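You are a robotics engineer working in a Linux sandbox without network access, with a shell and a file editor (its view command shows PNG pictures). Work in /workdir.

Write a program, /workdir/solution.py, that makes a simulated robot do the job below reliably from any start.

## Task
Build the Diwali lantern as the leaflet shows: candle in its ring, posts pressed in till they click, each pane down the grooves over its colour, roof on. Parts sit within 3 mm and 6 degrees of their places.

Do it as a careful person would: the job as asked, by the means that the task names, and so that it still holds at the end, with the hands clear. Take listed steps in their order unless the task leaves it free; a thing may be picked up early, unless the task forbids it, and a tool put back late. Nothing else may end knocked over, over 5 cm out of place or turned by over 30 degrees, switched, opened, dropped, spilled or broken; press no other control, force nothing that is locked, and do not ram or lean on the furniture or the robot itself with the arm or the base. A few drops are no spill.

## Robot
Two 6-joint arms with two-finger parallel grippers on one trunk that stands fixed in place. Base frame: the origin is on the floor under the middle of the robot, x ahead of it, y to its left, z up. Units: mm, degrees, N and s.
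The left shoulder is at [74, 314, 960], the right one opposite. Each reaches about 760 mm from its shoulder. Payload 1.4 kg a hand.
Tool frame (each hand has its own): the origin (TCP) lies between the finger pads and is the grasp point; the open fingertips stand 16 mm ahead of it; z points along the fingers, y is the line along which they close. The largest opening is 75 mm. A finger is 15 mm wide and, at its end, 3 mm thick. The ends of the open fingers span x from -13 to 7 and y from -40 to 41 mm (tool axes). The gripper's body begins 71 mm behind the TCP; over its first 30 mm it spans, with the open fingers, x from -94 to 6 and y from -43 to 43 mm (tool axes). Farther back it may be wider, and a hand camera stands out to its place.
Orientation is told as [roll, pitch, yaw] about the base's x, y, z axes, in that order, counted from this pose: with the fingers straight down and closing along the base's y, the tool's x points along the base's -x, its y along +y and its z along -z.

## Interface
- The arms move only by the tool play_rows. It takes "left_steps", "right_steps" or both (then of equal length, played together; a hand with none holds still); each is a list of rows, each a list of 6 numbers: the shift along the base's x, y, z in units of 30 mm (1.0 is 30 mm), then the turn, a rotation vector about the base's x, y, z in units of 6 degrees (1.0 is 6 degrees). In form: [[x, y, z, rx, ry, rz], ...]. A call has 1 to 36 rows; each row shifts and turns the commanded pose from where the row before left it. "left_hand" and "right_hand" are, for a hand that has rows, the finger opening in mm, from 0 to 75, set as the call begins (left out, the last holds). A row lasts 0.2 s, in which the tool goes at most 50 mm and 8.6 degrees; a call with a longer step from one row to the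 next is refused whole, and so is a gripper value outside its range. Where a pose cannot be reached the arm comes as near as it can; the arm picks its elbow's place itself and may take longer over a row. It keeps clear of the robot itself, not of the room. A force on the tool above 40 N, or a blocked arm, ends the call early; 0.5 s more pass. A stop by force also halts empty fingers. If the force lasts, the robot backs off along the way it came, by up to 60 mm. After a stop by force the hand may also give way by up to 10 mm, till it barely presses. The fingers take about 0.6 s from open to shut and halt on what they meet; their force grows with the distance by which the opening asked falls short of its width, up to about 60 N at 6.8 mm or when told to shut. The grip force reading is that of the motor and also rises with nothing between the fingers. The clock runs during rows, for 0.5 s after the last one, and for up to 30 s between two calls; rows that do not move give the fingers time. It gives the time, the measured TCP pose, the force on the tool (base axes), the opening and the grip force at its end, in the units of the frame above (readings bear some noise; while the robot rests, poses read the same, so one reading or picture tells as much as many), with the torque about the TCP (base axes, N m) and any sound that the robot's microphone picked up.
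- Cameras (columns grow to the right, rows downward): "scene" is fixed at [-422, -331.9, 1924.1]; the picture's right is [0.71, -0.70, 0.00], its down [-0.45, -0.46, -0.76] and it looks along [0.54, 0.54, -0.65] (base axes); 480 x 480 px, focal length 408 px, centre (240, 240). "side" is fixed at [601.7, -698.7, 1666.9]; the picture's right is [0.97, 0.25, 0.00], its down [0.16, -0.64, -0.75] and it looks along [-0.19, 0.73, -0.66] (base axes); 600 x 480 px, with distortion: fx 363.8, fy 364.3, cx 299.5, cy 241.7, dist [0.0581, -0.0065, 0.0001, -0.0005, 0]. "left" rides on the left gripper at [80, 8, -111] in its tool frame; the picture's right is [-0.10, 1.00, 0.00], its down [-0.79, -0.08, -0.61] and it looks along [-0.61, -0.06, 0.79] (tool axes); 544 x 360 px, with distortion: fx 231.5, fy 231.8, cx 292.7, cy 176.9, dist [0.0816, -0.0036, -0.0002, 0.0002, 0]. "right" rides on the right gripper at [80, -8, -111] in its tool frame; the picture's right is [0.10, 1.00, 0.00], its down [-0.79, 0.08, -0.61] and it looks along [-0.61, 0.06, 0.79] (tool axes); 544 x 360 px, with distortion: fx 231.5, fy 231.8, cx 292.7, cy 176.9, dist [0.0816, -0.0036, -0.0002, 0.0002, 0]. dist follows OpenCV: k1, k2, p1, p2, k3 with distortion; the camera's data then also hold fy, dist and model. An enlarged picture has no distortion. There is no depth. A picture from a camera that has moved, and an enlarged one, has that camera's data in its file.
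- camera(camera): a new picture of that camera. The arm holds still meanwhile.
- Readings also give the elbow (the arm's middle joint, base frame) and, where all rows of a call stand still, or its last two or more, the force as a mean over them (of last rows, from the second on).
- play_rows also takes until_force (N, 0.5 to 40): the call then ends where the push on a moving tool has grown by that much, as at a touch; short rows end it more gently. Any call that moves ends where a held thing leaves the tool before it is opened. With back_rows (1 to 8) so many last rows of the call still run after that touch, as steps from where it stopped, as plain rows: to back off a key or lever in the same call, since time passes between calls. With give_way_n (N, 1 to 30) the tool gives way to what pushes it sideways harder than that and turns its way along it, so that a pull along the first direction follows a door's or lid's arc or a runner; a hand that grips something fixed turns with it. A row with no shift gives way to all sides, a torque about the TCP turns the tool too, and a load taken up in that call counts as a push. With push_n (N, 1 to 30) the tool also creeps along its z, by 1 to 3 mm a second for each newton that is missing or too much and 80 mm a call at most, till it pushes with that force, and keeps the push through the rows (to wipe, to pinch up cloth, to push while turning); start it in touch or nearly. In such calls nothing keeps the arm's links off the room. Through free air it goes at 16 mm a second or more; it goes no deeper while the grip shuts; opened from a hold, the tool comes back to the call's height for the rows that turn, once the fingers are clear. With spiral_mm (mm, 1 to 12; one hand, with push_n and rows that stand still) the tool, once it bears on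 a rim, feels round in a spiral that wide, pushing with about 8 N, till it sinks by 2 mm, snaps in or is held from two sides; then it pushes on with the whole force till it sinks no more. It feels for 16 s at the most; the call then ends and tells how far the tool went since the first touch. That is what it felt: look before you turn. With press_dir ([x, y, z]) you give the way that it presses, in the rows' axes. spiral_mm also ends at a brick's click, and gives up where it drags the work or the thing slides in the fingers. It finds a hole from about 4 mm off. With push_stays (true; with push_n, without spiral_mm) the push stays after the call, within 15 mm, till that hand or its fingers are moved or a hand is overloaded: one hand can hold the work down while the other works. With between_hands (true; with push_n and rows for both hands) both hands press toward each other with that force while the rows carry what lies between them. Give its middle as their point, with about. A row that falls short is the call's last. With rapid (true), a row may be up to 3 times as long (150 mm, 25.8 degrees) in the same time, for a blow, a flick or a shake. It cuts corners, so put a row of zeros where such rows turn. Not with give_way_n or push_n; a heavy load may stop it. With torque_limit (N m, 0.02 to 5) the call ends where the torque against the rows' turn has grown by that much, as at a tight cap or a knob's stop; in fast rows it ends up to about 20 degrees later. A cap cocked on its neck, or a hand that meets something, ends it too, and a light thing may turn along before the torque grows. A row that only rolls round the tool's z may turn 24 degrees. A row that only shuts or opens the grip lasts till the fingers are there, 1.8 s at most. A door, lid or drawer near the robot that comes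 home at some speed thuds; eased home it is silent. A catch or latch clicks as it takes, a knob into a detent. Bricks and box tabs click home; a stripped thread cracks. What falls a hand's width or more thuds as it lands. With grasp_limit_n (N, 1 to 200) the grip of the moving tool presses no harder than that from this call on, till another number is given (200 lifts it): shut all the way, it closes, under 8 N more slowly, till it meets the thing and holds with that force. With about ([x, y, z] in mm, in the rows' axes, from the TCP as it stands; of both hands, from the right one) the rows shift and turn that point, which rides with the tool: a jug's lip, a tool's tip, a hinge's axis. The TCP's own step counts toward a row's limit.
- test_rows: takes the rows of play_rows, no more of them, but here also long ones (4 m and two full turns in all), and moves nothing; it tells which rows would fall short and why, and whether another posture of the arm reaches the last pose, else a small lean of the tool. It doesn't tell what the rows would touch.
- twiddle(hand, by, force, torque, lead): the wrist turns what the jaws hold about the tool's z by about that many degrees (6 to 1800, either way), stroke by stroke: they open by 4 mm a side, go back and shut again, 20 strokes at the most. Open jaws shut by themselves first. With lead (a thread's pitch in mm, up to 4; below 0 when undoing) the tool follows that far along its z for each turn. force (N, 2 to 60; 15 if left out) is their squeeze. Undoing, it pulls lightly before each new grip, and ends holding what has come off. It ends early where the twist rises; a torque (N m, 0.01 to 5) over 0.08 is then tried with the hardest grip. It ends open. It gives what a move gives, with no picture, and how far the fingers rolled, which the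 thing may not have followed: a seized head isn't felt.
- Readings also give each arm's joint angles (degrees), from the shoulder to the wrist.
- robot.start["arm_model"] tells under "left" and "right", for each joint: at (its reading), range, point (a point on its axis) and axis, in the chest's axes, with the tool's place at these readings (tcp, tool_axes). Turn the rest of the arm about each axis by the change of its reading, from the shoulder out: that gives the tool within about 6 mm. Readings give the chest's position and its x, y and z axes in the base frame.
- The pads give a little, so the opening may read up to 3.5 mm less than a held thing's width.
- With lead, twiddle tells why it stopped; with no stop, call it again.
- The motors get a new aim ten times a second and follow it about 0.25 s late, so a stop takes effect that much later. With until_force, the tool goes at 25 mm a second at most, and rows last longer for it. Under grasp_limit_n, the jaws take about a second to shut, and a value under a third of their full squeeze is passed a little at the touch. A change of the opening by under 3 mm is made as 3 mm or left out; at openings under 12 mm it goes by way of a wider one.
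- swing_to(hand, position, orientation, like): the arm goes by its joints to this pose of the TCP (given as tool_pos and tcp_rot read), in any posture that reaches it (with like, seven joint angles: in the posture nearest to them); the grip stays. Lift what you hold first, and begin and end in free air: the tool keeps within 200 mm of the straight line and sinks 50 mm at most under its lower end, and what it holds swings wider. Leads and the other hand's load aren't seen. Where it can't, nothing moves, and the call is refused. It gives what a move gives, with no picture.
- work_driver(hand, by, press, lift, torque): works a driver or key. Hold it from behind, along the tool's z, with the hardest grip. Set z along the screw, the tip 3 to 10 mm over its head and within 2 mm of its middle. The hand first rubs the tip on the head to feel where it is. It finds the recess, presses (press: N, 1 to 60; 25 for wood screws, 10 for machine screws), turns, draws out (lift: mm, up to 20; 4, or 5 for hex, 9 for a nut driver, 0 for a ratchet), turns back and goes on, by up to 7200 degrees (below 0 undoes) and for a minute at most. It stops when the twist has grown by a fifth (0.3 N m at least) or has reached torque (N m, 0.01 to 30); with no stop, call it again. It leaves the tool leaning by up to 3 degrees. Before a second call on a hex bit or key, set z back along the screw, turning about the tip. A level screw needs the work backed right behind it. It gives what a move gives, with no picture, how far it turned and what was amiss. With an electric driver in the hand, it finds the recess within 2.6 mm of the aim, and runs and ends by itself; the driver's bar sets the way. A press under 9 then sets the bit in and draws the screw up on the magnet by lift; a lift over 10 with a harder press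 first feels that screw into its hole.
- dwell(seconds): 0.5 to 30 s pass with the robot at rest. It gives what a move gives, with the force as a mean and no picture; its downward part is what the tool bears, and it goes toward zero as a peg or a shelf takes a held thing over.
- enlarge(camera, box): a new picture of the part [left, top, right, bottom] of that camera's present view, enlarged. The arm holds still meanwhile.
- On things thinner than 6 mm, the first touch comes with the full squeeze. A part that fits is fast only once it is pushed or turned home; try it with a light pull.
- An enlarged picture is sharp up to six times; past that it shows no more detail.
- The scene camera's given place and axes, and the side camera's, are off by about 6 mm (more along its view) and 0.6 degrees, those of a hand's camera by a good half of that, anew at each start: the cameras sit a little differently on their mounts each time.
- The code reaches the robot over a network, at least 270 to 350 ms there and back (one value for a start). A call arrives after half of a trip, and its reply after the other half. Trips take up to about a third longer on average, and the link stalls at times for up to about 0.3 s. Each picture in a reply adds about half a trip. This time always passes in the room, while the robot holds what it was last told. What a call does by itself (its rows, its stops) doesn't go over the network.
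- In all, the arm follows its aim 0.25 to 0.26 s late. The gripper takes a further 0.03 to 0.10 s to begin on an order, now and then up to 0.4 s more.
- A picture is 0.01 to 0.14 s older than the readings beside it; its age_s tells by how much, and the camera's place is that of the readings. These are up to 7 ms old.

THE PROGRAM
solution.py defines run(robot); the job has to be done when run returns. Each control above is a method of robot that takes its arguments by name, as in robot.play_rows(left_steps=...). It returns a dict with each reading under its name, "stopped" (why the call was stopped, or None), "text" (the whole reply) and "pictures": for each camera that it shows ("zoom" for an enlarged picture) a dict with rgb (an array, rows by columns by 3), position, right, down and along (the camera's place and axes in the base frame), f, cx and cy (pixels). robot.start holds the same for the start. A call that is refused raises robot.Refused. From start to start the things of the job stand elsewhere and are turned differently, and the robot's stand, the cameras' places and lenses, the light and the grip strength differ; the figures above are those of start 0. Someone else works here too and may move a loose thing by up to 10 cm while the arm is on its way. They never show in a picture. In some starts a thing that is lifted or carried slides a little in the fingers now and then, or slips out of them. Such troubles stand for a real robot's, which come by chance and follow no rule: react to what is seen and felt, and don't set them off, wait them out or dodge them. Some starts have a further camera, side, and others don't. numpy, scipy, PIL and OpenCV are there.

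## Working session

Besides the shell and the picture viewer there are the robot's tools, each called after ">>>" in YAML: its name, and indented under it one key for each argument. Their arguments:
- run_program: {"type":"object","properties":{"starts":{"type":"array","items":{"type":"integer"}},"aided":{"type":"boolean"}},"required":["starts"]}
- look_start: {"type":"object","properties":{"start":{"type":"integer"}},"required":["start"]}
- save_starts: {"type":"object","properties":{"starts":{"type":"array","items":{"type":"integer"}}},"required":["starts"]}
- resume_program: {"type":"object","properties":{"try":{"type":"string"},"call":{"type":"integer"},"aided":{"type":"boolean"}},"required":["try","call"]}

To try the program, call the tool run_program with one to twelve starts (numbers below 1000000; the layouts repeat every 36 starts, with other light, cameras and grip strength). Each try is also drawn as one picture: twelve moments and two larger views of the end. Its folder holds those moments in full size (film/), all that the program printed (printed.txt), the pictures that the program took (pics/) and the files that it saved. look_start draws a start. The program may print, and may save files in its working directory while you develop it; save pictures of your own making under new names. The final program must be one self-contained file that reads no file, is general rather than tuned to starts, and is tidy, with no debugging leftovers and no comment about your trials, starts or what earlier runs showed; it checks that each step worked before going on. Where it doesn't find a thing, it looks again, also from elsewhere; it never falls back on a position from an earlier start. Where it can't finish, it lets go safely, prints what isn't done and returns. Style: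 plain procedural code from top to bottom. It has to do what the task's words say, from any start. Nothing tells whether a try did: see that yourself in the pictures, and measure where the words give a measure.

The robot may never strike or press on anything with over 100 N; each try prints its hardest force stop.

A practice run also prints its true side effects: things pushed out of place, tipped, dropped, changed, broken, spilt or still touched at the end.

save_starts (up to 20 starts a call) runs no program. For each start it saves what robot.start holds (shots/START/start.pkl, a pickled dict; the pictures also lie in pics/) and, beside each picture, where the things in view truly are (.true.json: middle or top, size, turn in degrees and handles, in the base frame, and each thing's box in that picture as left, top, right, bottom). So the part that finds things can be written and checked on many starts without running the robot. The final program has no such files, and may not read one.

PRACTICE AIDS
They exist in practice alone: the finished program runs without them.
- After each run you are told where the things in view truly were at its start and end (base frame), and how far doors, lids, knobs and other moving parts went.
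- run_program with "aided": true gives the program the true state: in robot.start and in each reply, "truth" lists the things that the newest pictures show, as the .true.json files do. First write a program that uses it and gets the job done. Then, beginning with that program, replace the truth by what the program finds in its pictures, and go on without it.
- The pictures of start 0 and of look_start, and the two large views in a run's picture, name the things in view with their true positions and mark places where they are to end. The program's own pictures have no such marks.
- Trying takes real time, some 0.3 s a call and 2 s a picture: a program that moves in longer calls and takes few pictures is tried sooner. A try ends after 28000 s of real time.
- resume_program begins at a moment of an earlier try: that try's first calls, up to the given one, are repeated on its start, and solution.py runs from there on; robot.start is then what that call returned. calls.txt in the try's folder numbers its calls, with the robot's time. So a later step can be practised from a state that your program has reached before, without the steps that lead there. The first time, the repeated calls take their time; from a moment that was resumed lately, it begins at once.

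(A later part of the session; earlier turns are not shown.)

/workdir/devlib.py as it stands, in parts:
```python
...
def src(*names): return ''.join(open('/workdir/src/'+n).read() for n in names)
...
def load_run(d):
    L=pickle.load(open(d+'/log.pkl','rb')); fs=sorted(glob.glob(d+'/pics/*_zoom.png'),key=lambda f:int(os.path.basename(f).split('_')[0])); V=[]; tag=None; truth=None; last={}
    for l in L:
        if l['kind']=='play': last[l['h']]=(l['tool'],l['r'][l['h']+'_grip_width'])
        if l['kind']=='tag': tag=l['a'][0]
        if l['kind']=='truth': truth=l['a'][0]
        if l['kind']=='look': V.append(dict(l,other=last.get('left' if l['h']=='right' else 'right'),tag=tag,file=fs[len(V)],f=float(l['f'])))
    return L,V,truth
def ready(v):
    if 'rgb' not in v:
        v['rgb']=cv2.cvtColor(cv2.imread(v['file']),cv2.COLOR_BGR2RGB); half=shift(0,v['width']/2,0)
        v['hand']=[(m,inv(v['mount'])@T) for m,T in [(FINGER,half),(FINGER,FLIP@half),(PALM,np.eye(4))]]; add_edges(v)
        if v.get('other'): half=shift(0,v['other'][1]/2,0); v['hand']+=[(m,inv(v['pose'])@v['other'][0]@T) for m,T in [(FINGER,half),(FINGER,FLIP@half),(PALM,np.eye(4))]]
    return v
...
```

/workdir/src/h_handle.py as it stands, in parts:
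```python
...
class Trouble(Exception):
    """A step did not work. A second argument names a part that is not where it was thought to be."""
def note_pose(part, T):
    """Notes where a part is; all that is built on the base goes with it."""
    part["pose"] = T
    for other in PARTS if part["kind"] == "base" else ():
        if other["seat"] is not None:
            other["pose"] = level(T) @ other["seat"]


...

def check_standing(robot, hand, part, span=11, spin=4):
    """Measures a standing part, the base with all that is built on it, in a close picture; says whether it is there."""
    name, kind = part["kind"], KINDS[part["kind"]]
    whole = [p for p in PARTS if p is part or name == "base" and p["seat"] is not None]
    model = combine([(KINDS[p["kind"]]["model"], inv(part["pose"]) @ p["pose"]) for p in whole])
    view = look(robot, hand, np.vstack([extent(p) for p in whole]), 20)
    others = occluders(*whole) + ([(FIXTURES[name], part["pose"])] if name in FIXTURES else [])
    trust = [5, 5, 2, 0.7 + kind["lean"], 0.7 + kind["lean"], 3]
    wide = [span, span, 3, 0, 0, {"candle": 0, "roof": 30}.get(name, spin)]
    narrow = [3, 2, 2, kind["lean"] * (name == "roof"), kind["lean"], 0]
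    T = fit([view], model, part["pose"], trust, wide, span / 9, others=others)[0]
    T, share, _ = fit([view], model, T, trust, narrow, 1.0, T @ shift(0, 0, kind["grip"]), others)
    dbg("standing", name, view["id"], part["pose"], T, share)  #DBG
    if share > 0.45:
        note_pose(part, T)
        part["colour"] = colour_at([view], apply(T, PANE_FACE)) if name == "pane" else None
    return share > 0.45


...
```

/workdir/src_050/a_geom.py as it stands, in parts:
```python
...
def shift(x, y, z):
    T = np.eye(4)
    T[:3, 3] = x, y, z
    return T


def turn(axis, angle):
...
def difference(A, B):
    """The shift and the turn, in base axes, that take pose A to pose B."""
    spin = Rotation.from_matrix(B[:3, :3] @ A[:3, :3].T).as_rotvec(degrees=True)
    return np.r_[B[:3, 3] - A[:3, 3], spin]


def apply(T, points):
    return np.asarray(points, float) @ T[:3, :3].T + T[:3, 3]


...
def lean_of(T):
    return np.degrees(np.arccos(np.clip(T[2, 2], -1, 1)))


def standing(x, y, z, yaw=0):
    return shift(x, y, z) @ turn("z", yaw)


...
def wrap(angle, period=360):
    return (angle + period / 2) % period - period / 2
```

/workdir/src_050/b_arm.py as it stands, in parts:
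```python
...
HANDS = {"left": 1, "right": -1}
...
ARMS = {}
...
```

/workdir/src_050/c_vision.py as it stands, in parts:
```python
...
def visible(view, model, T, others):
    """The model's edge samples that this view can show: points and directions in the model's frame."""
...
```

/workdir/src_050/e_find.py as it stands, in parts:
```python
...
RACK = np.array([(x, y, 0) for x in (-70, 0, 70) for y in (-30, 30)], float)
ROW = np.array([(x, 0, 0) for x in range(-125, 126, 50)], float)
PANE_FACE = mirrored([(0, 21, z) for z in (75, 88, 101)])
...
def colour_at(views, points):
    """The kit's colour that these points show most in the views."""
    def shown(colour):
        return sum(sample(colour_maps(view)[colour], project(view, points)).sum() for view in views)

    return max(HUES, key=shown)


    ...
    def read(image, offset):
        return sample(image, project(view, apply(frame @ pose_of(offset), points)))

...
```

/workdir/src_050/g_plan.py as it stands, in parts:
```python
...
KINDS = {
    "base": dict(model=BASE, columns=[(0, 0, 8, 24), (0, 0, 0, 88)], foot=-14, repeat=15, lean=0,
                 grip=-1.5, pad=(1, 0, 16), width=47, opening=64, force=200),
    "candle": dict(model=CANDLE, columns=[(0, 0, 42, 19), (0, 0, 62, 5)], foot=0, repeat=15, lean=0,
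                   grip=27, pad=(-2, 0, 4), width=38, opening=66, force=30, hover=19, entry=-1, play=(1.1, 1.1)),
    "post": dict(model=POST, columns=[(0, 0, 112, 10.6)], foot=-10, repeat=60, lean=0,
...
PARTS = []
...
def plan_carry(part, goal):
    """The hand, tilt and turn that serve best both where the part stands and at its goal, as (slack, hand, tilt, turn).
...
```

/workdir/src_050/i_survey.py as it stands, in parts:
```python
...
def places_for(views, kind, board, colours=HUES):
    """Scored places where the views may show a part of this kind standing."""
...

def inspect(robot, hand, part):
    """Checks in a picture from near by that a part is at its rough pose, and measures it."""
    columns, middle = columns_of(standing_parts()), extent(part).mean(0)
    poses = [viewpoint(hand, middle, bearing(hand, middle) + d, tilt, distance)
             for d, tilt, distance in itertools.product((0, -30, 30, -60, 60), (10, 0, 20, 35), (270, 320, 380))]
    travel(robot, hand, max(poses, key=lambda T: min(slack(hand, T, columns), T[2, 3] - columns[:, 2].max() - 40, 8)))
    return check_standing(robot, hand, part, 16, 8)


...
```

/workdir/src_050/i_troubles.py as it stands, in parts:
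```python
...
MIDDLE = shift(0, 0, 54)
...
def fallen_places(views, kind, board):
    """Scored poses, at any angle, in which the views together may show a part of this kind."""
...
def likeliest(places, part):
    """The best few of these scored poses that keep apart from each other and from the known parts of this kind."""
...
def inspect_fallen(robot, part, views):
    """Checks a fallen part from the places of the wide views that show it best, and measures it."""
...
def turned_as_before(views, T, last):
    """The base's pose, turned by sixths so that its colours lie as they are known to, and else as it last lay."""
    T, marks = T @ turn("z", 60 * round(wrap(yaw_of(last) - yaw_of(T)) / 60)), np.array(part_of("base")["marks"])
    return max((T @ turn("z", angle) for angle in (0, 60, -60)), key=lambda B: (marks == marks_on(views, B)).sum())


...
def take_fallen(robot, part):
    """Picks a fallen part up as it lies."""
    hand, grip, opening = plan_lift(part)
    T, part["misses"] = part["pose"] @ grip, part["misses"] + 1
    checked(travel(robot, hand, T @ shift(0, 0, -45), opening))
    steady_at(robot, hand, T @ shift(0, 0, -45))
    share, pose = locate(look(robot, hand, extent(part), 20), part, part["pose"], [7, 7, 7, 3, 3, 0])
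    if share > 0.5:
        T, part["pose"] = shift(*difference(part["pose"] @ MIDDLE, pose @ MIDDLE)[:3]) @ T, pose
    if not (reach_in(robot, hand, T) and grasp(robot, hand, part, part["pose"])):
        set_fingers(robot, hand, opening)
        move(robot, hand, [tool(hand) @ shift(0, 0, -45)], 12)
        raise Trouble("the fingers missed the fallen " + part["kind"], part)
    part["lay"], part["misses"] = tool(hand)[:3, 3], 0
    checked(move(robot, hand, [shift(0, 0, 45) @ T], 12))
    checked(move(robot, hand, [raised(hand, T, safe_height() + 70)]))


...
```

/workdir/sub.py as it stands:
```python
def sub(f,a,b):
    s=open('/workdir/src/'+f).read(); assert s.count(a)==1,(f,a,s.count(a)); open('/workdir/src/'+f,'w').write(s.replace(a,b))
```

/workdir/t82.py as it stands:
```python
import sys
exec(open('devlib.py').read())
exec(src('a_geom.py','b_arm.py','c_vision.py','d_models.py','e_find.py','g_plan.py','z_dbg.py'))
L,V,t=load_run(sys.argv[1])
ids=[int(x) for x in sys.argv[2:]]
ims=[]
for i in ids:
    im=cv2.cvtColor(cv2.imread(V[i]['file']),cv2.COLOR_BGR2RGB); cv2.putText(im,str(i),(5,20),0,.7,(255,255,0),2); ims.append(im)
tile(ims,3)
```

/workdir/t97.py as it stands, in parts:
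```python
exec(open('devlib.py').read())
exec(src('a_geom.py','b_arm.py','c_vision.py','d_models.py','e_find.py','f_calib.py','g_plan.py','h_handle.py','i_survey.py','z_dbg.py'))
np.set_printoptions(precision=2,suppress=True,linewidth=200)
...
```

```bash
cd /workdir; python show.py 050_start188 standing,retry,place,locate,plan,meet 60 200 | cut -c1-230; echo; python show.py 050_start181 standing,retry,plan,land,play 420 460 | cut -c1-170
```

```text
70 standing base 27 P(430.6 1.8 768.2 y34.5 l0.0) P(430.7 2.2 770.8 y34.0 l0.2) 0.90
71 plan candle 14.96 left 20 0
73 standing candle 28 P(473.0 332.0 754.2 y0.0 l0.0) P(474.5 327.8 754.5 y0.1 l0.0) 0.03
73 retry the candle is not where it was
80 standing base 29 P(430.7 2.2 770.8 y34.0 l0.0) P(433.6 5.7 769.7 y34.3 l0.2) 0.96
96 place candle 0.49 P(566.0 278.0 770.7 y-90.0 l90.0)
96 place candle 0.25 P(536.0 161.0 770.7 y120.0 l90.0)
96 place candle 0.24 P(590.0 161.0 770.7 y150.0 l90.0)
96 place candle 0.65 P(536.0 287.0 809.7 y0.0 l0.0)
96 place candle 0.18 P(536.0 -331.0 809.7 y0.0 l0.0)
96 place candle 0.11 P(599.0 -316.0 809.7 y0.0 l0.0)
98 locate candle 37 P(566.0 332.0 770.7 y-90.0 l90.0) P(516.0 302.1 769.7 y162.7 l96.5) [0.1 0.  0.1 0.1 0.2 0.1 0.1 0.2 0.3 0.3 0.2 0.2 0.2 0.2 0.2 0.3 0.2 0.2]
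100 locate candle 38 P(566.0 332.0 770.7 y-90.0 l90.0) P(569.8 223.1 779.9 y-95.4 l92.5) [0.1 0.1 0.1 0.1 0.2 0.2 0.2 0.2 0.2 0.6 0.3 0.2 0.3 0.5 0.5 0.3 0.2 0.1]
100 plan fallen 15.50 left P(-6.1 0.0 10.6 y179.8 l105.0) 53 P(569.8 223.1 779.9 y-95.4 l92.5)
102 locate candle 39 P(569.8 223.1 779.9 y-95.4 l92.5) P(507.2 273.1 783.4 y-148.3 l94.6) [0.1 0.  0.1 0.  0.3 0.1 0.1 0.  0.  0.  0.  0.  0.  0.  0.  0.  0.1 0. ]
104 meet [ 2.3 -1.   6.8 -0.3 -1.1  0.2]
108 retry the fingers missed the fallen candle
115 standing base 40 P(433.6 5.7 769.7 y34.3 l0.0) P(433.2 5.4 769.4 y34.3 l0.1) 0.96
131 place candle 0.60 P(536.0 278.0 770.4 y-120.0 l90.0)
131 place candle 0.58 P(686.0 167.0 770.4 y150.0 l90.0)
131 place candle 0.26 P(425.0 167.0 770.4 y60.0 l90.0)
131 place candle 0.70 P(521.0 284.0 809.4 y0.0 l0.0)
131 place candle 0.16 P(548.0 -340.0 809.4 y0.0 l0.0)
131 place candle 0.11 P(416.0 137.0 809.4 y0.0 l0.0)
133 locate candle 48 P(563.0 324.8 770.4 y-120.0 l90.0) P(487.3 284.7 790.2 y167.8 l103.4) [0.1 0.1 0.2 0.2 0.2 0.1 0.2 0.3 0.3 0.2 0.2 0.3 0.6 0.3 0.2 0.2 0.1 0.1]
133 plan fallen 10.50 left P(-4.7 0.2 6.1 y-2.9 l60.0) 53 P(487.3 284.7 790.2 y167.8 l103.4)
135 locate candle 49 P(487.3 284.7 790.2 y167.8 l103.4) P(492.5 287.5 787.6 y165.1 l105.2) [0.3 0.2 0.1 0.1 0.2 0.1 0.2 0.2 0.1 0.2 0.2 0.1 0.2 0.2 0.3 0.2 0.2 0.2]
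139 retry the fingers missed the fallen candle
146 standing base 50 P(433.2 5.4 769.4 y34.3 l0.0) P(433.8 5.8 769.5 y34.4 l0.2) 0.96
162 place candle 0.65 P(692.0 170.0 770.5 y150.0 l90.0)
162 place candle 0.49 P(335.0 -187.0 770.5 y0.0 l90.0)
162 place candle 0.44 P(623.0 254.0 770.5 y-120.0 l90.0)
162 place candle 0.75 P(521.0 284.0 809.5 y0.0 l0.0)
162 place candle 0.17 P(329.0 -154.0 809.5 y0.0 l0.0)
162 place candle 0.14 P(329.0 -124.0 809.5 y0.0 l0.0)
164 locate candle 58 P(738.8 143.0 770.5 y150.0 l90.0) P(651.5 219.0 769.4 y34.2 l89.8) [0.2 0.2 0.4 0.3 0.2 0.1 0.1 0.1 0.2 0.2 0.4 0.2 0.2 0.2 0.2 0.2 0.2 0.2]
167 locate candle 59 P(738.8 143.0 770.5 y150.0 l90.0) P(725.7 221.2 775.5 y58.9 l93.7) [0.2 0.2 0.3 0.4 0.3 0.1 0.1 0.1 0.2 0.2 0.1 0.2 0.4 0.4 0.5 0.3 0.3 0.1]
169 locate candle 60 P(281.0 -187.0 770.5 y0.0 l90.0) P(392.3 -187.2 775.9 y-8.4 l93.3) [0.4 0.1 0.1 0.1 0.1 0.2 0.2 0.2 0.3 0.5 0.2 0.2 0.2 0.2 0.1 0.1 0.2 0.1]
171 locate candle 61 P(281.0 -187.0 770.5 y0.0 l90.0) P(281.0 -187.0 770.5 y0.0 l90.0) [0. 0. 0. 0. 0. 0. 0. 0. 0. 0. 0. 0. 0. 0. 0. 0. 0. 0.]
173 locate candle 62 P(650.0 300.8 770.5 y-120.0 l90.0) P(591.5 208.1 774.9 y-117.4 l94.5) [0.2 0.2 0.1 0.2 0.2 0.2 0.2 0.2 0.2 0.4 0.2 0.2 0.2 0.1 0.1 0.1 0.2 0.1]
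175 locate candle 63 P(650.0 300.8 770.5 y-120.0 l90.0) P(608.4 190.2 769.6 y111.5 l89.2) [0.1 0.1 0.2 0.2 0.1 0.2 0.3 0.4 0.7 0.3 0.2 0.3 0.3 0.2 0.2 0.2 0.1 0.1]
175 retry no hand can reach the fallen candle
181 standing base 64 P(433.8 5.8 769.5 y34.4 l0.0) P(434.2 5.7 769.7 y34.4 l0.2) 0.96
181 retry no hand can reach the fallen candle
187 standing base 65 P(434.2 5.7 769.7 y34.4 l0.0) P(433.6 6.0 769.1 y34.4 l0.1) 0.97

420 play left t763 [ 332.1  239.9 1063.1] F [0.  0.  0.3] w 75.1 None []
421 play right t765 [ 500.9 -260.   847.3] F [ 0.3  0.4 -1.1] w 54.5 None []
422 play left t768 [289.6 431.4 999. ] F [0.8 0.9 1.4] w 75.1 None []
423 play right t771 [ 500.3 -258.2  930.5] F [ 0.   0.2 -0.6] w 54.5 None []
424 play right t774 [ 287.4 -428.9  997. ] F [ 3.  -0.9  2. ] w 54.5 None []
425 play left t777 [369.6  91.3 960.3] F [-2.6  2.2 -0.6] w 75.1 None []
426 standing base 151 P(408.2 64.9 770.6 y40.9 l0.0) P(408.1 61.9 769.4 y41.2 l0.2) 0.59
427 play right t781 [ 417.5 -278.8 1024. ] F [-0.8 -0.7 -1.2] w 74.5 None []
429 play right t784 [ 360.1 -348.4 1024.5] F [ 2.3 -0.5  1.3] w 74.5 None []
431 play right t786 [ 419.1 -348.1 1023. ] F [-3.9  0.4 -2.3] w 74.5 None []
433 play right t788 [ 359.  -209.8 1025.5] F [1.9 1.1 1.4] w 74.5 None []
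435 play right t791 [ 291.8 -430.7  997.2] F [-1.2 -0.1  0.3] w 74.5 None []
436 play left t795 [ 239.9    0.9 1023.3] F [ 1.1 -0.7  0.1] w 75.1 None []
438 play left t798 [ 419.4    1.4 1026.3] F [ 2.3 -2.3  1.2] w 75.1 None []
440 play left t801 [ 359.6    1.  1024.7] F [ 1.7  0.  -0.1] w 75.1 None []
442 play left t805 [289.9 430.8 999.6] F [ 0.8 -0.2 -0.7] w 75.1 None []
443 play right t810 [ 417.  -277.3 1022.2] F [-3.5 -0.3 -1.6] w 74.5 None []
444 plan roof 14.79 right 30 120
445 play right t819 [ 510.6 -238.7  850.2] F [ 0.6 -0.1  0.7] w 54.5 None []
446 standing roof 160 P(514.1 -239.0 747.6 y-91.6 l1.4) P(516.7 -232.7 750.1 y-91.7 l0.9) 0.78
447 play right t823 [ 512.6 -233.2  813.9] F [ 0.4 -0.9  1.1] w 54.5 None []
447 land right 32 True [-0.   1.2  0.7  0.   0.  -0.2] [ 0.2 -0.1 -0.1  0.1 -0.2  0.4] [-0.1 -0.4  0.5 -0.4  0.3  0. ] [1 0 0 0 1 1] [  7.9  33.5  12.5  16.3   9.9 -18.7]
448 play right t825 [ 512.3 -233.3  813.2] F [ 0.4 -0.5  2.5] w 20.9 None []
449 play right t827 [ 508.  -234.2  840.8] F [ 0.9  0.3 -1.5] w 20.9 None []
450 play right t829 [ 508.4 -234.8  962.2] F [-2.7 -0.2 -4.1] w 20.9 None []
452 play left t833 [ 266.6  219.  1032.2] F [ 1.6 -0.4  2.5] w 75.1 None []
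453 play right t836 [ 399.8   57.5 1008. ] F [-2.1 -2.7 -2.8] w 20.9 None []
455 play right t840 [401.1  54.7 950.4] F [-0.1 -0.1 -0.6] w 20.9 None []
455 land right 8 True [-3.  -3.7 -6.1 -0.8  1.   0.3] [-0.2  0.1  0.8  0.4  0.4 -0.2] [-0.2 -0.4  0.5 -0.4  0.4 -0.2] [1 1 0 0 1 1] [ 48.3  31.5 -18.   46.2  -3.3   5.6] 
458 play right t844 [403.   60.3 953.1] F [ 0.7 -0.5 -0.8] w 20.9 None []
458 land right 8 True [-1.6 -0.6 -3.9 -0.5  0.8  0.1] [ 0.   0.5 -0.2  0.6  0.2  0. ] [-0.1 -0.5  0.5 -0.9  0.1 -0.1] [1 1 0 0 1 1] [ 48.4  32.  -18.9  46.6  -3.1   5.7] 
```

```bash
cd /workdir; python t82.py runs/050_start188 28 30 31 32 33 34 37 38 48; python show.py 050_start181 standing,retry,plan,land,play 405 420 | cut -c1-120
```

```text
406 play right t736 [447.2  98.1 957. ] F [2.1 1.2 0.3] w 56.0 None []
407 play right t738 [446.6  99.6 905.9] F [ 0.  -0.2  1.5] w 56.0 None []
408 play right t739 [445.9 100.  904.5] F [ 0.1 -0.1  2.1] w 56.0 None []
409 play right t742 [445.2  99.7 902.8] F [0.8 0.4 1. ] w 75.1 None []
410 play right t743 [444.3 100.4 923.2] F [-0.4 -0.7 -0.1] w 75.1 None []
411 play right t744 [442.9 100.9 929.6] F [-0.3 -0.9 -2.3] w 75.1 None []
412 plan roof 14.75 right 30 0
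413 play right t750 [ 500.7 -263.   859.2] F [1.  0.7 1.2] w 55.1 None []
414 standing roof 150 P(505.0 -260.0 755.4 y30.0 l0.0) P(507.5 -264.0 750.2 y28.5 l1.0) 0.79
415 play right t754 [ 503.8 -264.7  814.4] F [1.2 0.4 0.6] w 55.1 None []
415 land right 32 True [ 0.4  1.   1.1 -0.1 -0.3  0.2] [ 0.2 -0.2  0.2 -0.2 -0.1 -0. ] [-0.  -0.5  0.7 -0.6  0.2 -0. ] [
416 play right t756 [ 503.5 -263.8  812.7] F [0.2 0.  1. ] w 0.0 None []
417 play right t757 [ 503.1 -262.9  812.2] F [ 0.  -0.2  0.2] w 0.0 None []
418 play right t760 [ 502.6 -262.9  811.6] F [0.2 0.1 0.4] w 54.5 None []
419 play right t761 [ 500.9 -261.6  846.9] F [-0.4  1.  -0.7] w 54.5 None []
419 retry the fingers missed the roof
420 play left t763 [ 332.1  239.9 1063.1] F [0.  0.  0.3] w 75.1 None []
```

View /workdir/v/a.png

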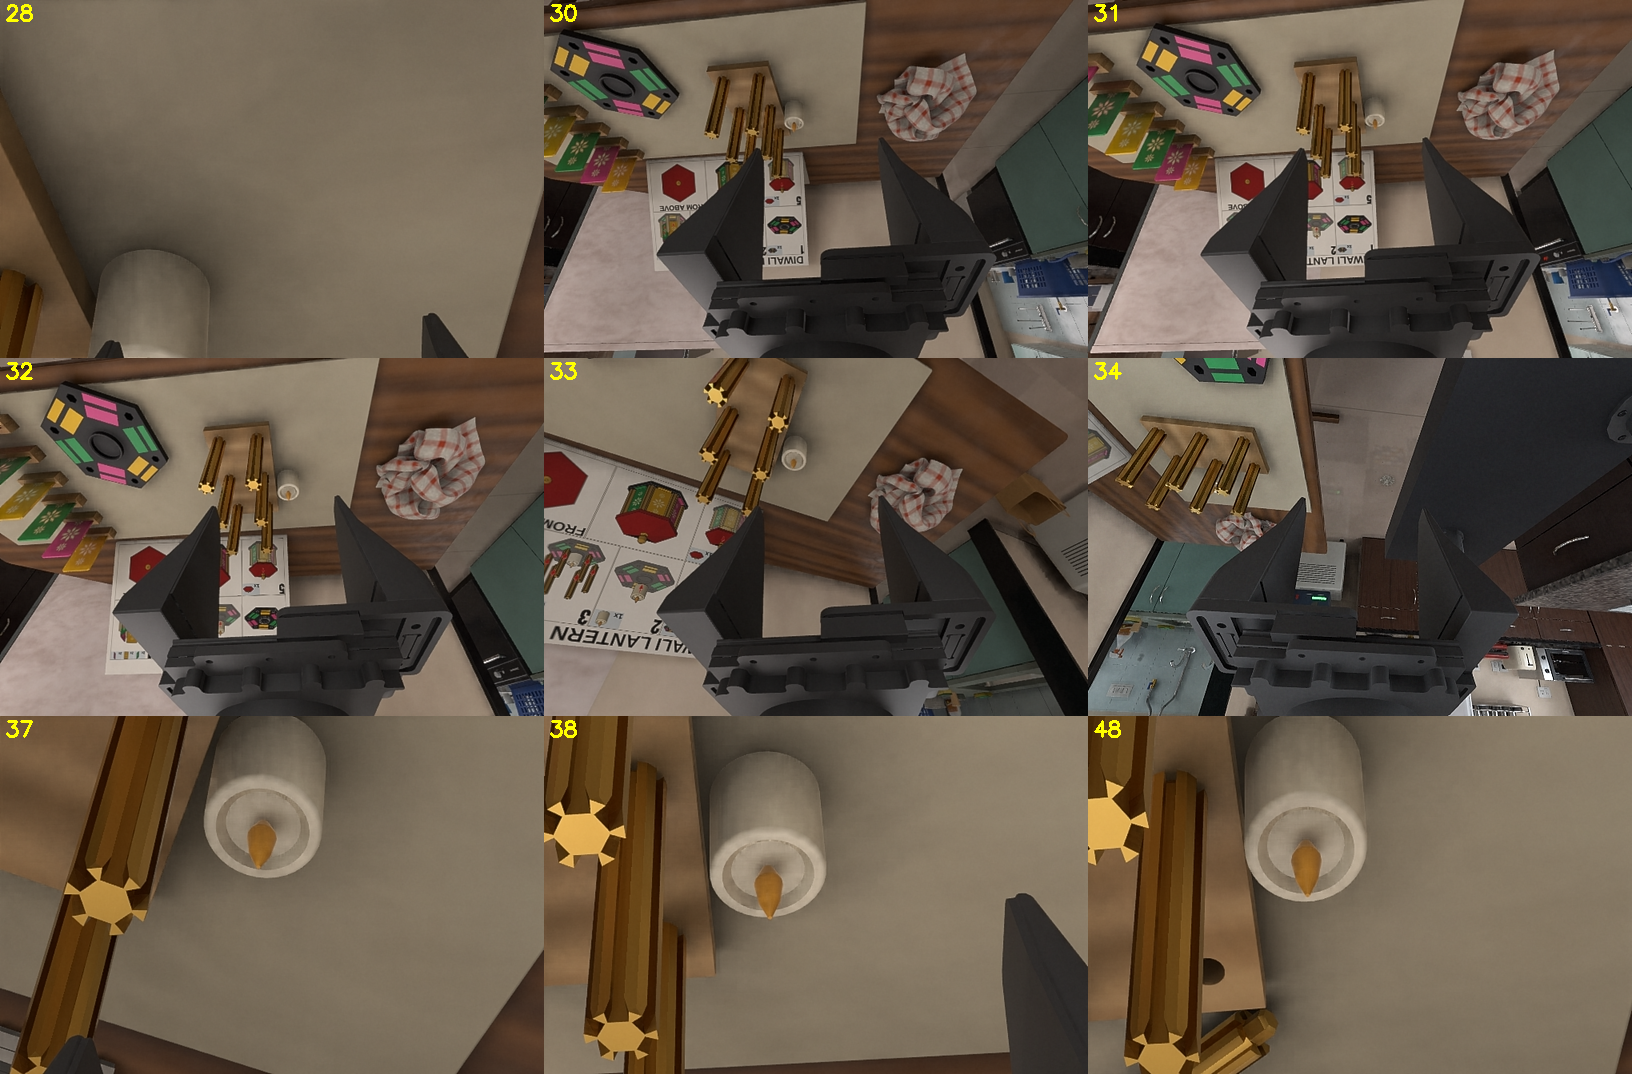

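```bash
cd /workdir; cat > t104.py <<'E'
import sys,glob,time
exec(open('devlib.py').read())
exec(src('a_geom.py','b_arm.py','c_vision.py','d_models.py','e_find.py','g_plan.py','z_dbg.py'))
for d in sorted(glob.glob('runs/0[345]*_*')):
    if int(d[5:8])<36: continue
    try: L,V,t=load_run(d)
    except Exception as e: continue
    parts=None
    for l in L:
        if l['kind']=='state': parts=l['a'][0]
        if l['kind']=='locate' and len(l['a'])==5 and l['a'][4].max()>0.5 and parts:
            kind,i,g,T,sh=l['a']; v=ready(V[i]); m=KINDS[kind]['model']
            others=[(KINDS[p['kind']]['model'],p['pose']) for p in parts if p['pose'] is not None]
            n=len(visible(v,m,T,others)[0])
            big=dict(v,hand=[],rgb=np.zeros((6000,6000,1),'u1'),centre=v['centre']+3000)
            print(d[5:],kind,i,'%.2f'%sh.max(),n,len(visible(big,m,T,[])[0]),'lean %.0f z %.0f'%(lean_of(T),T[2,3]))
E
python t104.py; sed -n 18,32p src/i_troubles.py; sed -n 122,158p src/i_troubles.py; grep -n '"lost"\|"state"' src/*.py | cut -c1-170
```

```text
036_start3 pane 204 0.91 338 370 lean 91 z 755
036_start3 pane 205 0.99 242 327 lean 91 z 756
036_start3 pane 213 0.84 370 370 lean 90 z 754
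036_start3 pane 214 0.94 231 333 lean 89 z 754
036_start3 pane 215 0.85 301 327 lean 89 z 985
036_start3 pane 216 0.91 327 327 lean 38 z 1031
036_start3 pane 217 0.93 272 282 lean 20 z 934
036_start3 pane 273 0.69 365 370 lean 90 z 764
036_start3 pane 550 0.70 379 379 lean 90 z 779
036_start8 pane 111 0.52 134 221 lean 50 z 749
036_start8 pane 240 0.82 370 370 lean 34 z 769
036_start8 pane 241 0.92 282 282 lean 33 z 773
036_start8 pane 289 0.88 296 318 lean 66 z 753
036_start8 pane 290 0.81 310 327 lean 64 z 755
037_start19 pane 97 0.80 370 370 lean 72 z 780
037_start19 pane 98 0.79 160 160 lean 72 z 776
037_start19 pane 99 0.58 74 174 lean 70 z 951
037_start19 pane 100 0.82 308 336 lean 55 z 1039
037_start19 pane 101 0.93 307 318 lean 15 z 933
037_start19 pane 102 0.83 323 336 lean 40 z 1031
037_start19 pane 103 0.76 328 336 lean 84 z 1013
037_start19 pane 104 0.84 321 336 lean 86 z 1059
037_start19 pane 105 0.90 307 318 lean 14 z 934
037_start19 pane 106 0.80 325 336 lean 47 z 1035
037_start19 pane 107 0.74 326 336 lean 84 z 1012
037_start19 pane 108 0.86 305 318 lean 84 z 1056
037_start19 pane 109 0.91 307 318 lean 13 z 934
037_start19 pane 110 0.79 322 336 lean 80 z 1065
037_start19 pane 111 0.73 328 336 lean 87 z 1014
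037_start19 pane 112 0.84 321 336 lean 81 z 1054
037_start19 pane 113 0.92 307 318 lean 14 z 937
037_start19 pane 114 0.83 321 336 lean 40 z 1026
037_start19 pane 115 0.74 328 336 lean 88 z 1014
037_start19 pane 116 0.84 322 336 lean 86 z 1062
037_start19 pane 117 0.92 307 318 lean 14 z 933
037_start19 pane 118 0.83 325 336 lean 47 z 1033
037_start19 pane 119 0.75 328 336 lean 84 z 1011
037_start19 pane 120 0.83 322 336 lean 81 z 1055
037_start19 pane 121 0.92 306 318 lean 14 z 935
037_start19 pane 122 0.84 324 336 lean 39 z 1026
037_start19 pane 123 0.73 328 336 lean 84 z 1012
037_start19 pane 124 0.84 321 336 lean 87 z 1060
037_start19 pane 125 0.91 307 318 lean 14 z 934
037_start19 pane 126 0.84 325 336 lean 47 z 1034
037_start19 pane 127 0.74 328 336 lean 84 z 1014
037_start19 pane 128 0.77 321 336 lean 81 z 1052
037_start19 pane 129 0.93 307 318 lean 14 z 936
037_start19 pane 130 0.82 323 336 lean 40 z 1025
037_start19 pane 131 0.72 328 336 lean 84 z 1012
037_start19 pane 132 0.83 321 336 lean 87 z 1058
037_start19 pane 133 0.92 306 318 lean 14 z 933
037_start19 pane 134 0.83 323 336 lean 47 z 1034
037_start19 pane 135 0.75 328 336 lean 84 z 1011
037_start19 pane 136 0.83 323 336 lean 81 z 1054
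037_start19 pane 137 0.92 307 318 lean 14 z 937
037_start19 pane 138 0.84 324 336 lean 40 z 1027
037_start3 pane 111 0.82 347 347 lean 90 z 776
037_start8 pane 106 0.91 315 336 lean 4 z 769
037_start8 pane 124 0.78 278 347 lean 90 z 799
037_start8 pane 125 0.53 160 160 lean 93 z 798
037_start8 pane 126 0.79 84 160 lean 94 z 982
037_start8 pane 127 0.84 316 336 lean 54 z 1033
037_start8 pane 128 0.92 298 318 lean 14 z 928
037_start8 pane 146 0.81 379 379 lean 90 z 771
037_start8 pane 147 0.79 336 336 lean 89 z 771
037_start8 pane 148 0.89 286 336 lean 91 z 980
037_start8 pane 149 0.95 322 327 lean 41 z 1025
037_start8 pane 150 0.98 275 282 lean 22 z 935
037_start8 pane 188 0.51 115 370 lean 85 z 805
037_start8 pane 203 0.65 63 370 lean 119 z 824
037_start8 pane 204 0.74 156 282 lean 124 z 844
037_start8 pane 248 0.56 99 336 lean 57 z 773
037_start8 pane 249 0.64 145 174 lean 58 z 773
037_start8 pane 250 0.69 106 174 lean 59 z 931
037_start8 pane 251 0.85 323 336 lean 73 z 1043
037_start8 pane 252 0.88 312 318 lean 10 z 938
037_start8 pane 268 0.78 241 347 lean 90 z 786
037_start8 pane 269 0.81 82 114 lean 90 z 787
037_start8 pane 270 0.71 69 114 lean 92 z 977
037_start8 pane 271 0.85 317 336 lean 52 z 1024
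037_start8 pane 272 0.83 308 318 lean 10 z 935
037_start8 pane 290 0.78 379 379 lean 90 z 770
037_start8 pane 291 0.88 336 336 lean 89 z 770
037_start8 pane 292 0.84 331 336 lean 88 z 989
037_start8 pane 293 0.85 306 318 lean 82 z 1056
037_start8 pane 294 0.98 276 282 lean 20 z 939
037_start8 pane 295 0.92 250 336 lean 60 z 1035
037_start8 pane 296 0.94 251 318 lean 95 z 1013
037_start8 pane 297 0.91 318 318 lean 60 z 1040
037_start8 pane 298 0.97 259 282 lean 20 z 935
037_start8 pane 299 0.91 246 336 lean 60 z 1034
037_start8 pane 300 0.95 255 318 lean 94 z 1006
037_start8 pane 301 0.89 318 318 lean 59 z 1040
037_start8 pane 302 0.97 258 282 lean 20 z 937
037_start8 pane 303 0.92 247 336 lean 60 z 1032
037_start8 pane 304 0.96 247 318 lean 95 z 1014
037_start8 pane 305 0.92 327 327 lean 61 z 1042
037_start8 pane 306 0.99 279 282 lean 20 z 937
037_start8 pane 307 0.93 249 336 lean 60 z 1035
037_start8 pane 308 0.98 245 318 lean 94 z 1005
037_start8 pane 309 0.89 318 318 lean 60 z 1042
037_start8 pane 310 0.99 278 282 lean 20 z 937
037_start8 pane 311 0.93 249 336 lean 60 z 1034
037_start8 pane 312 0.96 251 318 lean 95 z 1013
037_start8 pane 313 0.92 318 318 lean 59 z 1042
037_start8 pane 314 0.97 279 282 lean 20 z 936
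037_start8 pane 315 0.91 264 336 lean 60 z 1034
037_start8 pane 316 0.97 238 318 lean 95 z 1011
037_start8 pane 317 0.89 318 318 lean 60 z 1043
037_start8 pane 318 0.96 298 318 lean 17 z 932
037_start8 pane 319 0.80 325 336 lean 40 z 1027
037_start8 pane 320 0.88 260 336 lean 64 z 1005
037_start8 pane 321 0.62 116 327 lean 38 z 1024
037_start8 pane 322 0.81 256 336 lean 36 z 1016
037_start8 pane 323 0.81 63 282 lean 41 z 1028
037_start8 pane 324 0.88 310 318 lean 10 z 933
037_start8 pane 325 0.84 319 336 lean 72 z 1051
037_start8 pane 326 0.80 326 336 lean 85 z 1013
037_start8 pane 327 0.87 249 327 lean 86 z 1059
037_start8 pane 328 0.98 258 282 lean 21 z 935
037_start8 pane 329 0.93 237 336 lean 49 z 1024
038_start19 post 46 0.83 325 325 lean 1 z 770
038_start19 post 64 0.79 328 328 lean 1 z 767
038_start19 post 102 0.67 318 318 lean 1 z 770
038_start19 post 122 0.71 319 319 lean 1 z 769
038_start19 post 131 0.69 321 321 lean 1 z 770
038_start19 post 151 0.51 329 329 lean 19 z 776
038_start19 post 152 0.54 326 326 lean 10 z 778
038_start19 post 165 0.69 356 356 lean 13 z 772
038_start19 post 166 0.73 318 318 lean 12 z 773
038_start19 post 167 0.74 293 316 lean 13 z 916
038_start26 post 46 0.70 328 328 lean 1 z 779
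038_start26 post 97 0.80 348 348 lean 0 z 761
038_start26 post 137 0.78 319 319 lean 0 z 774
038_start3 post 47 0.86 268 284 lean 82 z 767
038_start3 post 48 0.78 358 358 lean 81 z 768
038_start3 post 49 0.80 328 339 lean 82 z 987
038_start3 post 50 0.81 304 316 lean 54 z 1035
038_start3 post 51 0.82 292 317 lean 10 z 939
038_start3 post 68 0.83 315 315 lean 1 z 782
038_start3 post 91 0.67 183 363 lean 114 z 808
038_start3 post 92 0.72 270 371 lean 112 z 806
038_start3 post 93 0.68 326 343 lean 112 z 1024
038_start3 post 94 0.69 355 362 lean 100 z 1072
038_start3 post 95 0.73 330 369 lean 86 z 1008
038_start3 post 96 0.71 321 323 lean 48 z 1031
038_start3 post 97 0.74 296 320 lean 5 z 942
038_start3 post 117 0.84 322 323 lean 89 z 779
038_start3 post 118 0.72 310 329 lean 91 z 779
038_start3 post 119 0.74 300 345 lean 90 z 993
038_start3 post 120 0.68 228 326 lean 42 z 1021
038_start3 post 121 0.80 204 313 lean 95 z 1017
038_start3 post 122 0.66 346 356 lean 56 z 1039
038_start3 post 123 0.75 275 304 lean 15 z 939
038_start3 post 147 0.66 304 313 lean 3 z 792
038_start3 post 174 0.67 330 331 lean 2 z 772
038_start8 post 48 0.66 347 350 lean 91 z 767
038_start8 post 49 0.74 353 355 lean 90 z 767
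038_start8 post 50 0.75 346 357 lean 91 z 991
038_start8 post 51 0.67 322 328 lean 55 z 1031
038_start8 post 52 0.69 304 326 lean 5 z 937
038_start8 post 69 0.74 330 330 lean 90 z 765
038_start8 post 70 0.88 200 345 lean 90 z 768
038_start8 post 71 0.77 188 339 lean 90 z 992
038_start8 post 72 0.66 362 367 lean 101 z 1071
038_start8 post 73 0.67 331 335 lean 85 z 1008
038_start8 post 74 0.80 305 317 lean 56 z 1032
038_start8 post 75 0.74 281 296 lean 9 z 939
038_start8 post 109 0.68 326 326 lean 1 z 779
038_start8 post 131 0.80 358 358 lean 91 z 765
038_start8 post 132 0.79 325 325 lean 91 z 765
038_start8 post 133 0.82 286 291 lean 91 z 994
038_start8 post 134 0.72 271 319 lean 73 z 1044
038_start8 post 135 0.75 292 311 lean 6 z 932
039_start11 pane 99 0.79 336 336 lean 174 z 876
039_start11 pane 100 0.74 174 174 lean 174 z 873
039_start11 pane 101 0.70 140 160 lean 174 z 995
039_start11 pane 102 0.86 316 336 lean 104 z 1083
039_start11 pane 103 0.99 269 282 lean 20 z 939
039_start11 pane 119 0.58 311 379 lean 90 z 793
039_start11 pane 120 0.53 46 114 lean 90 z 793
039_start11 pane 145 0.56 319 370 lean 90 z 791
039_start11 pane 190 0.81 108 379 lean 89 z 788
039_start19 pane 129 0.83 265 347 lean 90 z 796
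039_start19 pane 130 0.55 154 160 lean 91 z 795
039_start19 pane 131 0.59 64 174 lean 94 z 987
039_start19 pane 132 0.87 309 336 lean 49 z 1032
039_start19 pane 133 0.97 271 282 lean 20 z 939
039_start19 pane 159 0.74 379 379 lean 91 z 763
039_start19 pane 160 0.86 336 336 lean 91 z 766
039_start19 pane 168 0.83 379 379 lean 91 z 756
039_start19 pane 169 0.78 336 336 lean 91 z 758
039_start19 pane 170 0.82 256 336 lean 80 z 975
039_start19 pane 171 0.93 336 336 lean 31 z 1021
039_start19 pane 172 0.90 320 336 lean 1 z 933
039_start3 pane 109 0.78 374 379 lean 19 z 754
039_start3 pane 110 0.59 85 92 lean 18 z 752
039_start3 pane 111 0.75 79 92 lean 24 z 899
039_start3 pane 126 0.76 301 370 lean 160 z 872
039_start3 pane 127 0.71 197 336 lean 160 z 869
039_start3 pane 128 0.81 313 336 lean 159 z 1018
039_start3 pane 129 0.77 325 327 lean 46 z 1036
039_start3 pane 130 0.75 289 336 lean 65 z 1006
039_start3 pane 131 0.93 319 327 lean 32 z 1023
039_start3 pane 132 0.94 267 282 lean 21 z 935
039_start3 pane 160 0.62 293 379 lean 79 z 780
039_start3 pane 162 0.60 82 160 lean 79 z 977
039_start3 pane 163 0.91 289 336 lean 19 z 1023
039_start3 pane 182 0.88 316 347 lean 90 z 808
039_start3 pane 184 0.62 80 160 lean 97 z 991
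039_start3 pane 185 0.91 318 336 lean 46 z 1029
039_start3 pane 186 0.86 304 318 lean 11 z 929
039_start3 pane 206 0.91 301 370 lean 90 z 757
039_start3 pane 207 1.00 247 282 lean 89 z 755
039_start3 pane 208 0.94 248 282 lean 87 z 984
039_start3 pane 209 0.86 336 336 lean 63 z 1043
039_start3 pane 210 0.85 312 336 lean 9 z 928
039_start8 pane 95 0.82 347 347 lean 90 z 782
039_start8 pane 97 0.87 61 100 lean 89 z 1018
039_start8 pane 98 0.85 284 327 lean 33 z 1028
039_start8 pane 99 0.97 280 282 lean 20 z 935
039_start8 pane 133 0.55 236 347 lean 88 z 775
039_start8 pane 134 0.54 160 160 lean 89 z 777
039_start8 pane 135 0.78 69 160 lean 91 z 980
039_start8 pane 136 0.83 301 336 lean 37 z 1028
039_start8 pane 137 0.82 302 336 lean 5 z 932
039_start8 pane 153 0.78 346 379 lean 91 z 752
039_start8 pane 154 0.77 336 336 lean 91 z 752
039_start8 pane 162 0.90 379 379 lean 90 z 749
039_start8 pane 163 0.86 336 336 lean 90 z 751
039_start8 pane 171 0.86 370 370 lean 90 z 752
039_start8 pane 172 0.73 318 336 lean 90 z 751
039_start8 pane 174 0.88 310 318 lean 96 z 1038
039_start8 pane 175 0.84 303 318 lean 9 z 934
042_start1 candle 39 0.54 100 116 lean 96 z 786
042_start9 candle 73 0.53 43 117 lean 86 z 770
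043_start15 roof 204 0.76 391 391 lean 1 z 751
043_start2 roof 193 0.83 392 392 lean 7 z 759
043_start2 roof 194 0.82 298 363 lean 7 z 761
043_start2 roof 195 0.79 247 356 lean 7 z 933
044_start62 pane 144 0.80 379 379 lean 90 z 749
044_start62 pane 145 0.85 336 336 lean 90 z 753
044_start62 pane 146 0.86 328 336 lean 89 z 981
044_start62 pane 147 0.93 335 336 lean 47 z 1035
044_start62 pane 148 0.82 323 336 lean 10 z 936
045_start115 roof 174 0.77 387 387 lean 1 z 749
045_start117 roof 167 0.83 388 388 lean 1 z 748
048_start132 roof 157 0.81 391 391 lean 1 z 752
050_start181 roof 159 0.85 388 388 lean 1 z 748
050_start188 candle 38 0.55 71 115 lean 92 z 780
050_start188 candle 48 0.55 97 116 lean 103 z 790
050_start188 candle 63 0.73 44 115 lean 89 z 770
STANDS = {"post": [(0, 0, 0, 38)], "pane": [(0, y, 21, 10) for y in (-27, -9, 9, 27)]}


def locate(view, part, guess, spans):
    """Fits a part in any position, whichever way round it is, as (share of its edges seen, pose)."""
    model, fits = KINDS[part["kind"]]["model"], []
    for way in DOUBTS[part["kind"]][0]:
        T = guess @ MIDDLE @ way @ inv(MIDDLE)
        for ranges, step in ((spans, 2.0), ([3, 2, 2, 2, 4, 8], 1.1)):
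            T, share, _ = fit([view], model, T, [8, 5, 5, 5, 6, 10], ranges, step, guess @ MIDDLE, occluders(part))
        fits.append((share, T))
    dbg("locate", part["kind"], view["id"], guess, max(fits, key=lambda result: result[0])[1], np.array([s for s, _ in fits]))  #DBG
    return max(fits, key=lambda result: result[0])




def find_again(robot, part):
    """Looks for the base where it was, or for a part in the seats it may have dropped into; then ever farther round."""
    name, last, base, tried = part["kind"], part["pose"], part_of("base"), []
    board = base["pose"][2, 3] - 14
    free = sorted((hand for hand in HANDS if ARMS[hand]["load"] is None), key=lambda hand: -HANDS[hand] * last[1, 3])
    for T in [last] if part is base else [base["pose"] @ seat for seat in seats_for(part)]:
        part["pose"] = T
        if norm(difference(last, T)[:2]) < 45 and inspect(robot, free[0], part):
            part["state"] = "standing" if part is base else "dropped in"
            return
    for reach, count in ((100, 3), (160, 3), (240, 4), (320, 5)):
        part["pose"], views = None, []
        offsets = np.linspace(-reach, reach, 9)
        spots = np.array([(last[0, 3] + x, last[1, 3] + y, board) for x in offsets for y in offsets])
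        for hand in free:
            views += look_around(robot, hand, spots, count + (hand == free[0]), tried)
        tried += views
        views = views if part is base else [without_known(view, part) for view in views]
        dbg("state", [dict(p) for p in PARTS], dict(part), [(v["id"], v["pose"], v["white"]) for v in views])  #DBG
        options = [("fallen", T) for T in likeliest([] if part is base else fallen_places(views, name, board), part)]
        options += [("standing", T) for T in likeliest(places_for(views, name, board, [part["colour"]]), part)]
        for state, T in options:
            note_pose(part, turned_as_before(views, T, last) if part is base else T)
            hand = max(free, key=lambda hand: HANDS[hand] * T[1, 3])
            if inspect_fallen(robot, part, views) if state == "fallen" else inspect(robot, hand, part):
                part["state"] = "fallen" if lean_of(part["pose"]) > 5 and part is not base else "standing"
                return
    note_pose(part, last)
    raise Trouble("the %s was not found again" % name)


def cross_grip(height, tilt, spin, depth):
    """The tool's pose, in a part's frame, whose fingertips reach so deep past its axis at this height."""
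    return shift(0, 0, height) @ pointing(spin, tilt) @ shift(1, 0, depth - 16)

src/i_survey.py:117:                  "state": "standing"})
src/i_troubles.py:132:            part["state"] = "standing" if part is base else "dropped in"
src/i_troubles.py:142:        dbg("state", [dict(p) for p in PARTS], dict(part), [(v["id"], v["pose"], v["white"]) for v in views])  #DBG
src/i_troubles.py:149:                part["state"] = "fallen" if lean_of(part["pose"]) > 5 and part is not base else "standing"
src/i_troubles.py:300:            part["state"] = "standing"
src/j_job.py:22:        part["state"] = "lost"
src/j_job.py:29:            part["state"] = "lost"
src/j_job.py:32:        if part["kind"] == "base" or part["state"] == "lost":
src/j_job.py:80:    if part["state"] == "dropped in":
src/j_job.py:82:        part["state"], ARMS[hand]["heard"] = "standing", ""
src/j_job.py:86:    if holder(part) is None and part["state"] == "fallen":
src/j_job.py:90:    if part["state"] == "fallen":
src/j_job.py:101:    if part["state"] == "fallen":
```

```bash
cd /workdir; python - <<'E'
from sub import sub
sub('h_handle.py','def check_standing(robot, hand, part, span=11, spin=4):','def check_standing(robot, hand, part, span=11, spin=4, least=0.45):')
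sub('h_handle.py','''    if share > 0.45:
        note_pose(part, T)
        part["colour"] = colour_at([view], apply(T, PANE_FACE)) if name == "pane" else None
    return share > 0.45
''','''    if share > least:
        note_pose(part, T)
        part["colour"] = colour_at([view], apply(T, PANE_FACE)) if name == "pane" else None
    return share > least
''')
sub('i_survey.py','def inspect(robot, hand, part):','def inspect(robot, hand, part, least=0.45):')
sub('i_survey.py','check_standing(robot, hand, part, 16, 8)','check_standing(robot, hand, part, 16, 8, least)')
sub('i_troubles.py','''        options = [("fallen", T) for T in likeliest([] if part is base else fallen_places(views, name, board), part)]
        options += [("standing", T) for T in likeliest(places_for(views, name, board, [part["colour"]]), part)]
        for state, T in options:
            note_pose(part, turned_as_before(views, T, last) if part is base else T)
            hand = max(free, key=lambda hand: HANDS[hand] * T[1, 3])
            if inspect_fallen(robot, part, views) if state == "fallen" else inspect(robot, hand, part):
''','''        options = [("standing", T) for T in likeliest(places_for(views, name, board, [part["colour"]]), part)]
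        options += [("fallen", T) for T in likeliest([] if part is base else fallen_places(views, name, board), part)]
        for state, T in options:
            note_pose(part, turned_as_before(views, T, last) if part is base else T)
            hand, least = max(free, key=lambda hand: HANDS[hand] * T[1, 3]), 0.45 if part is base else 0.58
            if inspect_fallen(robot, part, views) if state == "fallen" else inspect(robot, hand, part, least):
''')
sub('i_troubles.py','''        T, part["pose"] = shift(*difference(part["pose"] @ MIDDLE, pose @ MIDDLE)[:3]) @ T, pose
''','''        T, part["pose"] = shift(*difference(part["pose"] @ MIDDLE, pose @ MIDDLE)[:3]) @ T, pose
    elif part["kind"] != "pane":
        raise Trouble("the fallen %s is not where it seemed to be" % part["kind"], part)
''')
sub('i_troubles.py','"""Picks a fallen part up as it lies."""','"""Picks a fallen part up as it lies, after a second look; only a pane, which may show edge-on, can do without."""')
E
cat > t105.py <<'E'
import sys,glob,time
exec(open('devlib.py').read())
exec(src('a_geom.py','b_arm.py','c_vision.py','d_models.py','e_find.py','g_plan.py','z_dbg.py'))
for h,side in HANDS.items(): ARMS[h]=dict(offset=np.zeros(6),load=None,mount=shift(80.5, 7.9 * side, -110.6) @ turn("z", 90 + 5.6 * side) @ turn("x", -37.74))
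def add(kind,T): PARTS.append(dict(kind=kind,pose=T,home=T,seat=None,colour=None,misses=0,state='standing')); return PARTS[-1]
for bx,by in ((519,18),(521,79),(421,-121),(367,77),(471,-21)):
    PARTS.clear(); B=standing(max(bx-81,340),by+(-7 if by>0 else 35),768,30); add('base',B)
    for s in RACK: add('post',standing(bx+s[0],by+200+s[1],768,30))
    for s in ROW: add('pane',standing(bx+s[0],by-165,754))
    c=add('candle',np.eye(4)); print('board',bx,by)
    for dy in (271,280,295):
        out=[]
        for dx in (-125,-90,-70,-35,0,35,70):
            c['pose']=standing(bx+dx,by+dy,754); r=plan_carry(c,B); out.append('%3.0f %s t%2d s%3d'%(r[0],r[1][0],r[2],wrap(r[3])))
        print(dy,' | '.join(out))
    out=[]
    for dx,dy in ((-115,240),(-115,200),(-125,230),(-140,220)):
        c['pose']=standing(bx+dx,by+dy,754); r=plan_carry(c,B); out.append('%3.0f %s t%2d s%3d'%(r[0],r[1][0],r[2],wrap(r[3])))
    print('front',' | '.join(out))
E
python t105.py
```

```text
board 519 18
271  14 l t40 s-60 |  14 l t50 s-60 |  14 l t50 s-75 |   2 l t 5 s 90 |  14 l t50 s-75 |   9 l t55 s-75 |  13 l t55 s-60
280  14 l t10 s 90 |  15 l t45 s-45 |  14 l t45 s-75 |  14 l t55 s-75 |  14 l t45 s-75 |  14 l t55 s-75 |  14 l t45 s-75
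295  15 l t20 s 30 |  13 l t35 s-60 |  14 l t40 s-75 |   9 l t15 s 15 |  14 l t40 s-75 |  10 l t35 s-30 |  14 l t45 s-60
front   7 l t50 s-60 |  -2 l t30 s  0 |   7 l t45 s 45 |  13 l t40 s 45
board 521 79
271  14 l t35 s-45 |  14 l t50 s-45 |  14 l t50 s-75 |  11 l t-5 s 90 |  13 l t55 s-60 |  -7 l t20 s-45 |  13 l t55 s-60
280  14 l t10 s 90 |  14 l t45 s-45 |  14 l t45 s-75 |  11 l t 0 s 90 |  14 l t50 s-60 |   8 l t55 s-60 |  14 l t50 s-60
295  15 l t20 s 30 |  10 l t10 s 60 |  14 l t40 s-75 |  10 l t15 s 15 |  14 l t45 s-60 |  10 l t35 s-30 |  14 l t45 s-60
front   9 l t55 s-60 |  -2 l t30 s  0 |  -3 l t20 s  0 |   7 l t20 s 90
board 421 -121
271   5 l t20 s 45 |  13 l t55 s-105 |  14 l t50 s-105 |  14 l t50 s-90 |  14 l t50 s-75 |  14 l t50 s-90 |  14 l t50 s-75
280  10 l t15 s 45 |  14 l t50 s-105 |  14 l t45 s-90 |  14 l t45 s-90 |  14 l t45 s-75 |  14 l t45 s-90 |  14 l t45 s-75
295  14 l t20 s 60 |  10 l t10 s 60 |  14 l t40 s-90 |   9 l t15 s 15 |  14 l t40 s-75 |  14 l t40 s-90 |  14 l t40 s-75
front  -3 l t25 s-15 |  -4 l t30 s-15 |   6 l t 5 s-135 |  14 l t10 s-135
board 367 77
271  -1 l t-5 s 45 |   8 l t-5 s 75 |  10 l t-5 s 45 |  13 l t-5 s 90 |  13 l t55 s-60 |  13 l t-5 s 90 |  14 l t50 s-75
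280   5 l t-5 s 30 |  14 l t-5 s 60 |  14 l t-5 s 45 |  13 l t-5 s 90 |  14 l t50 s-60 |  13 l t-5 s 90 |  14 l t45 s-75
295   6 l t-5 s 45 |  15 l t-5 s 45 |  15 l t 5 s 45 |  10 l t15 s 15 |  14 l t45 s-60 |   9 l t 5 s 90 |  14 l t40 s-75
front -13 l t-5 s-15 | -20 l t30 s 90 | -17 l t-5 s  0 |   5 r t40 s 90
board 471 -21
271  14 l t 0 s 90 |  14 l t50 s-75 |  14 l t50 s-75 |  13 l t-5 s 90 |  14 l t50 s-75 |  13 l t-5 s 90 |  14 l t50 s-75
280  14 l t10 s 90 |  14 l t-5 s 60 |  14 l t-5 s 45 |  13 l t-5 s 90 |  14 l t45 s-75 |  12 l t-5 s 90 |  14 l t45 s-75
295  14 l t20 s 60 |  14 l t 5 s 60 |  15 l t 5 s 45 |   9 l t15 s 15 |  14 l t40 s-75 |  14 l t45 s-75 |  14 l t40 s-75
front  -3 l t25 s-15 |  -3 l t35 s 30 |   6 l t45 s 45 |  14 l t 5 s-120
```

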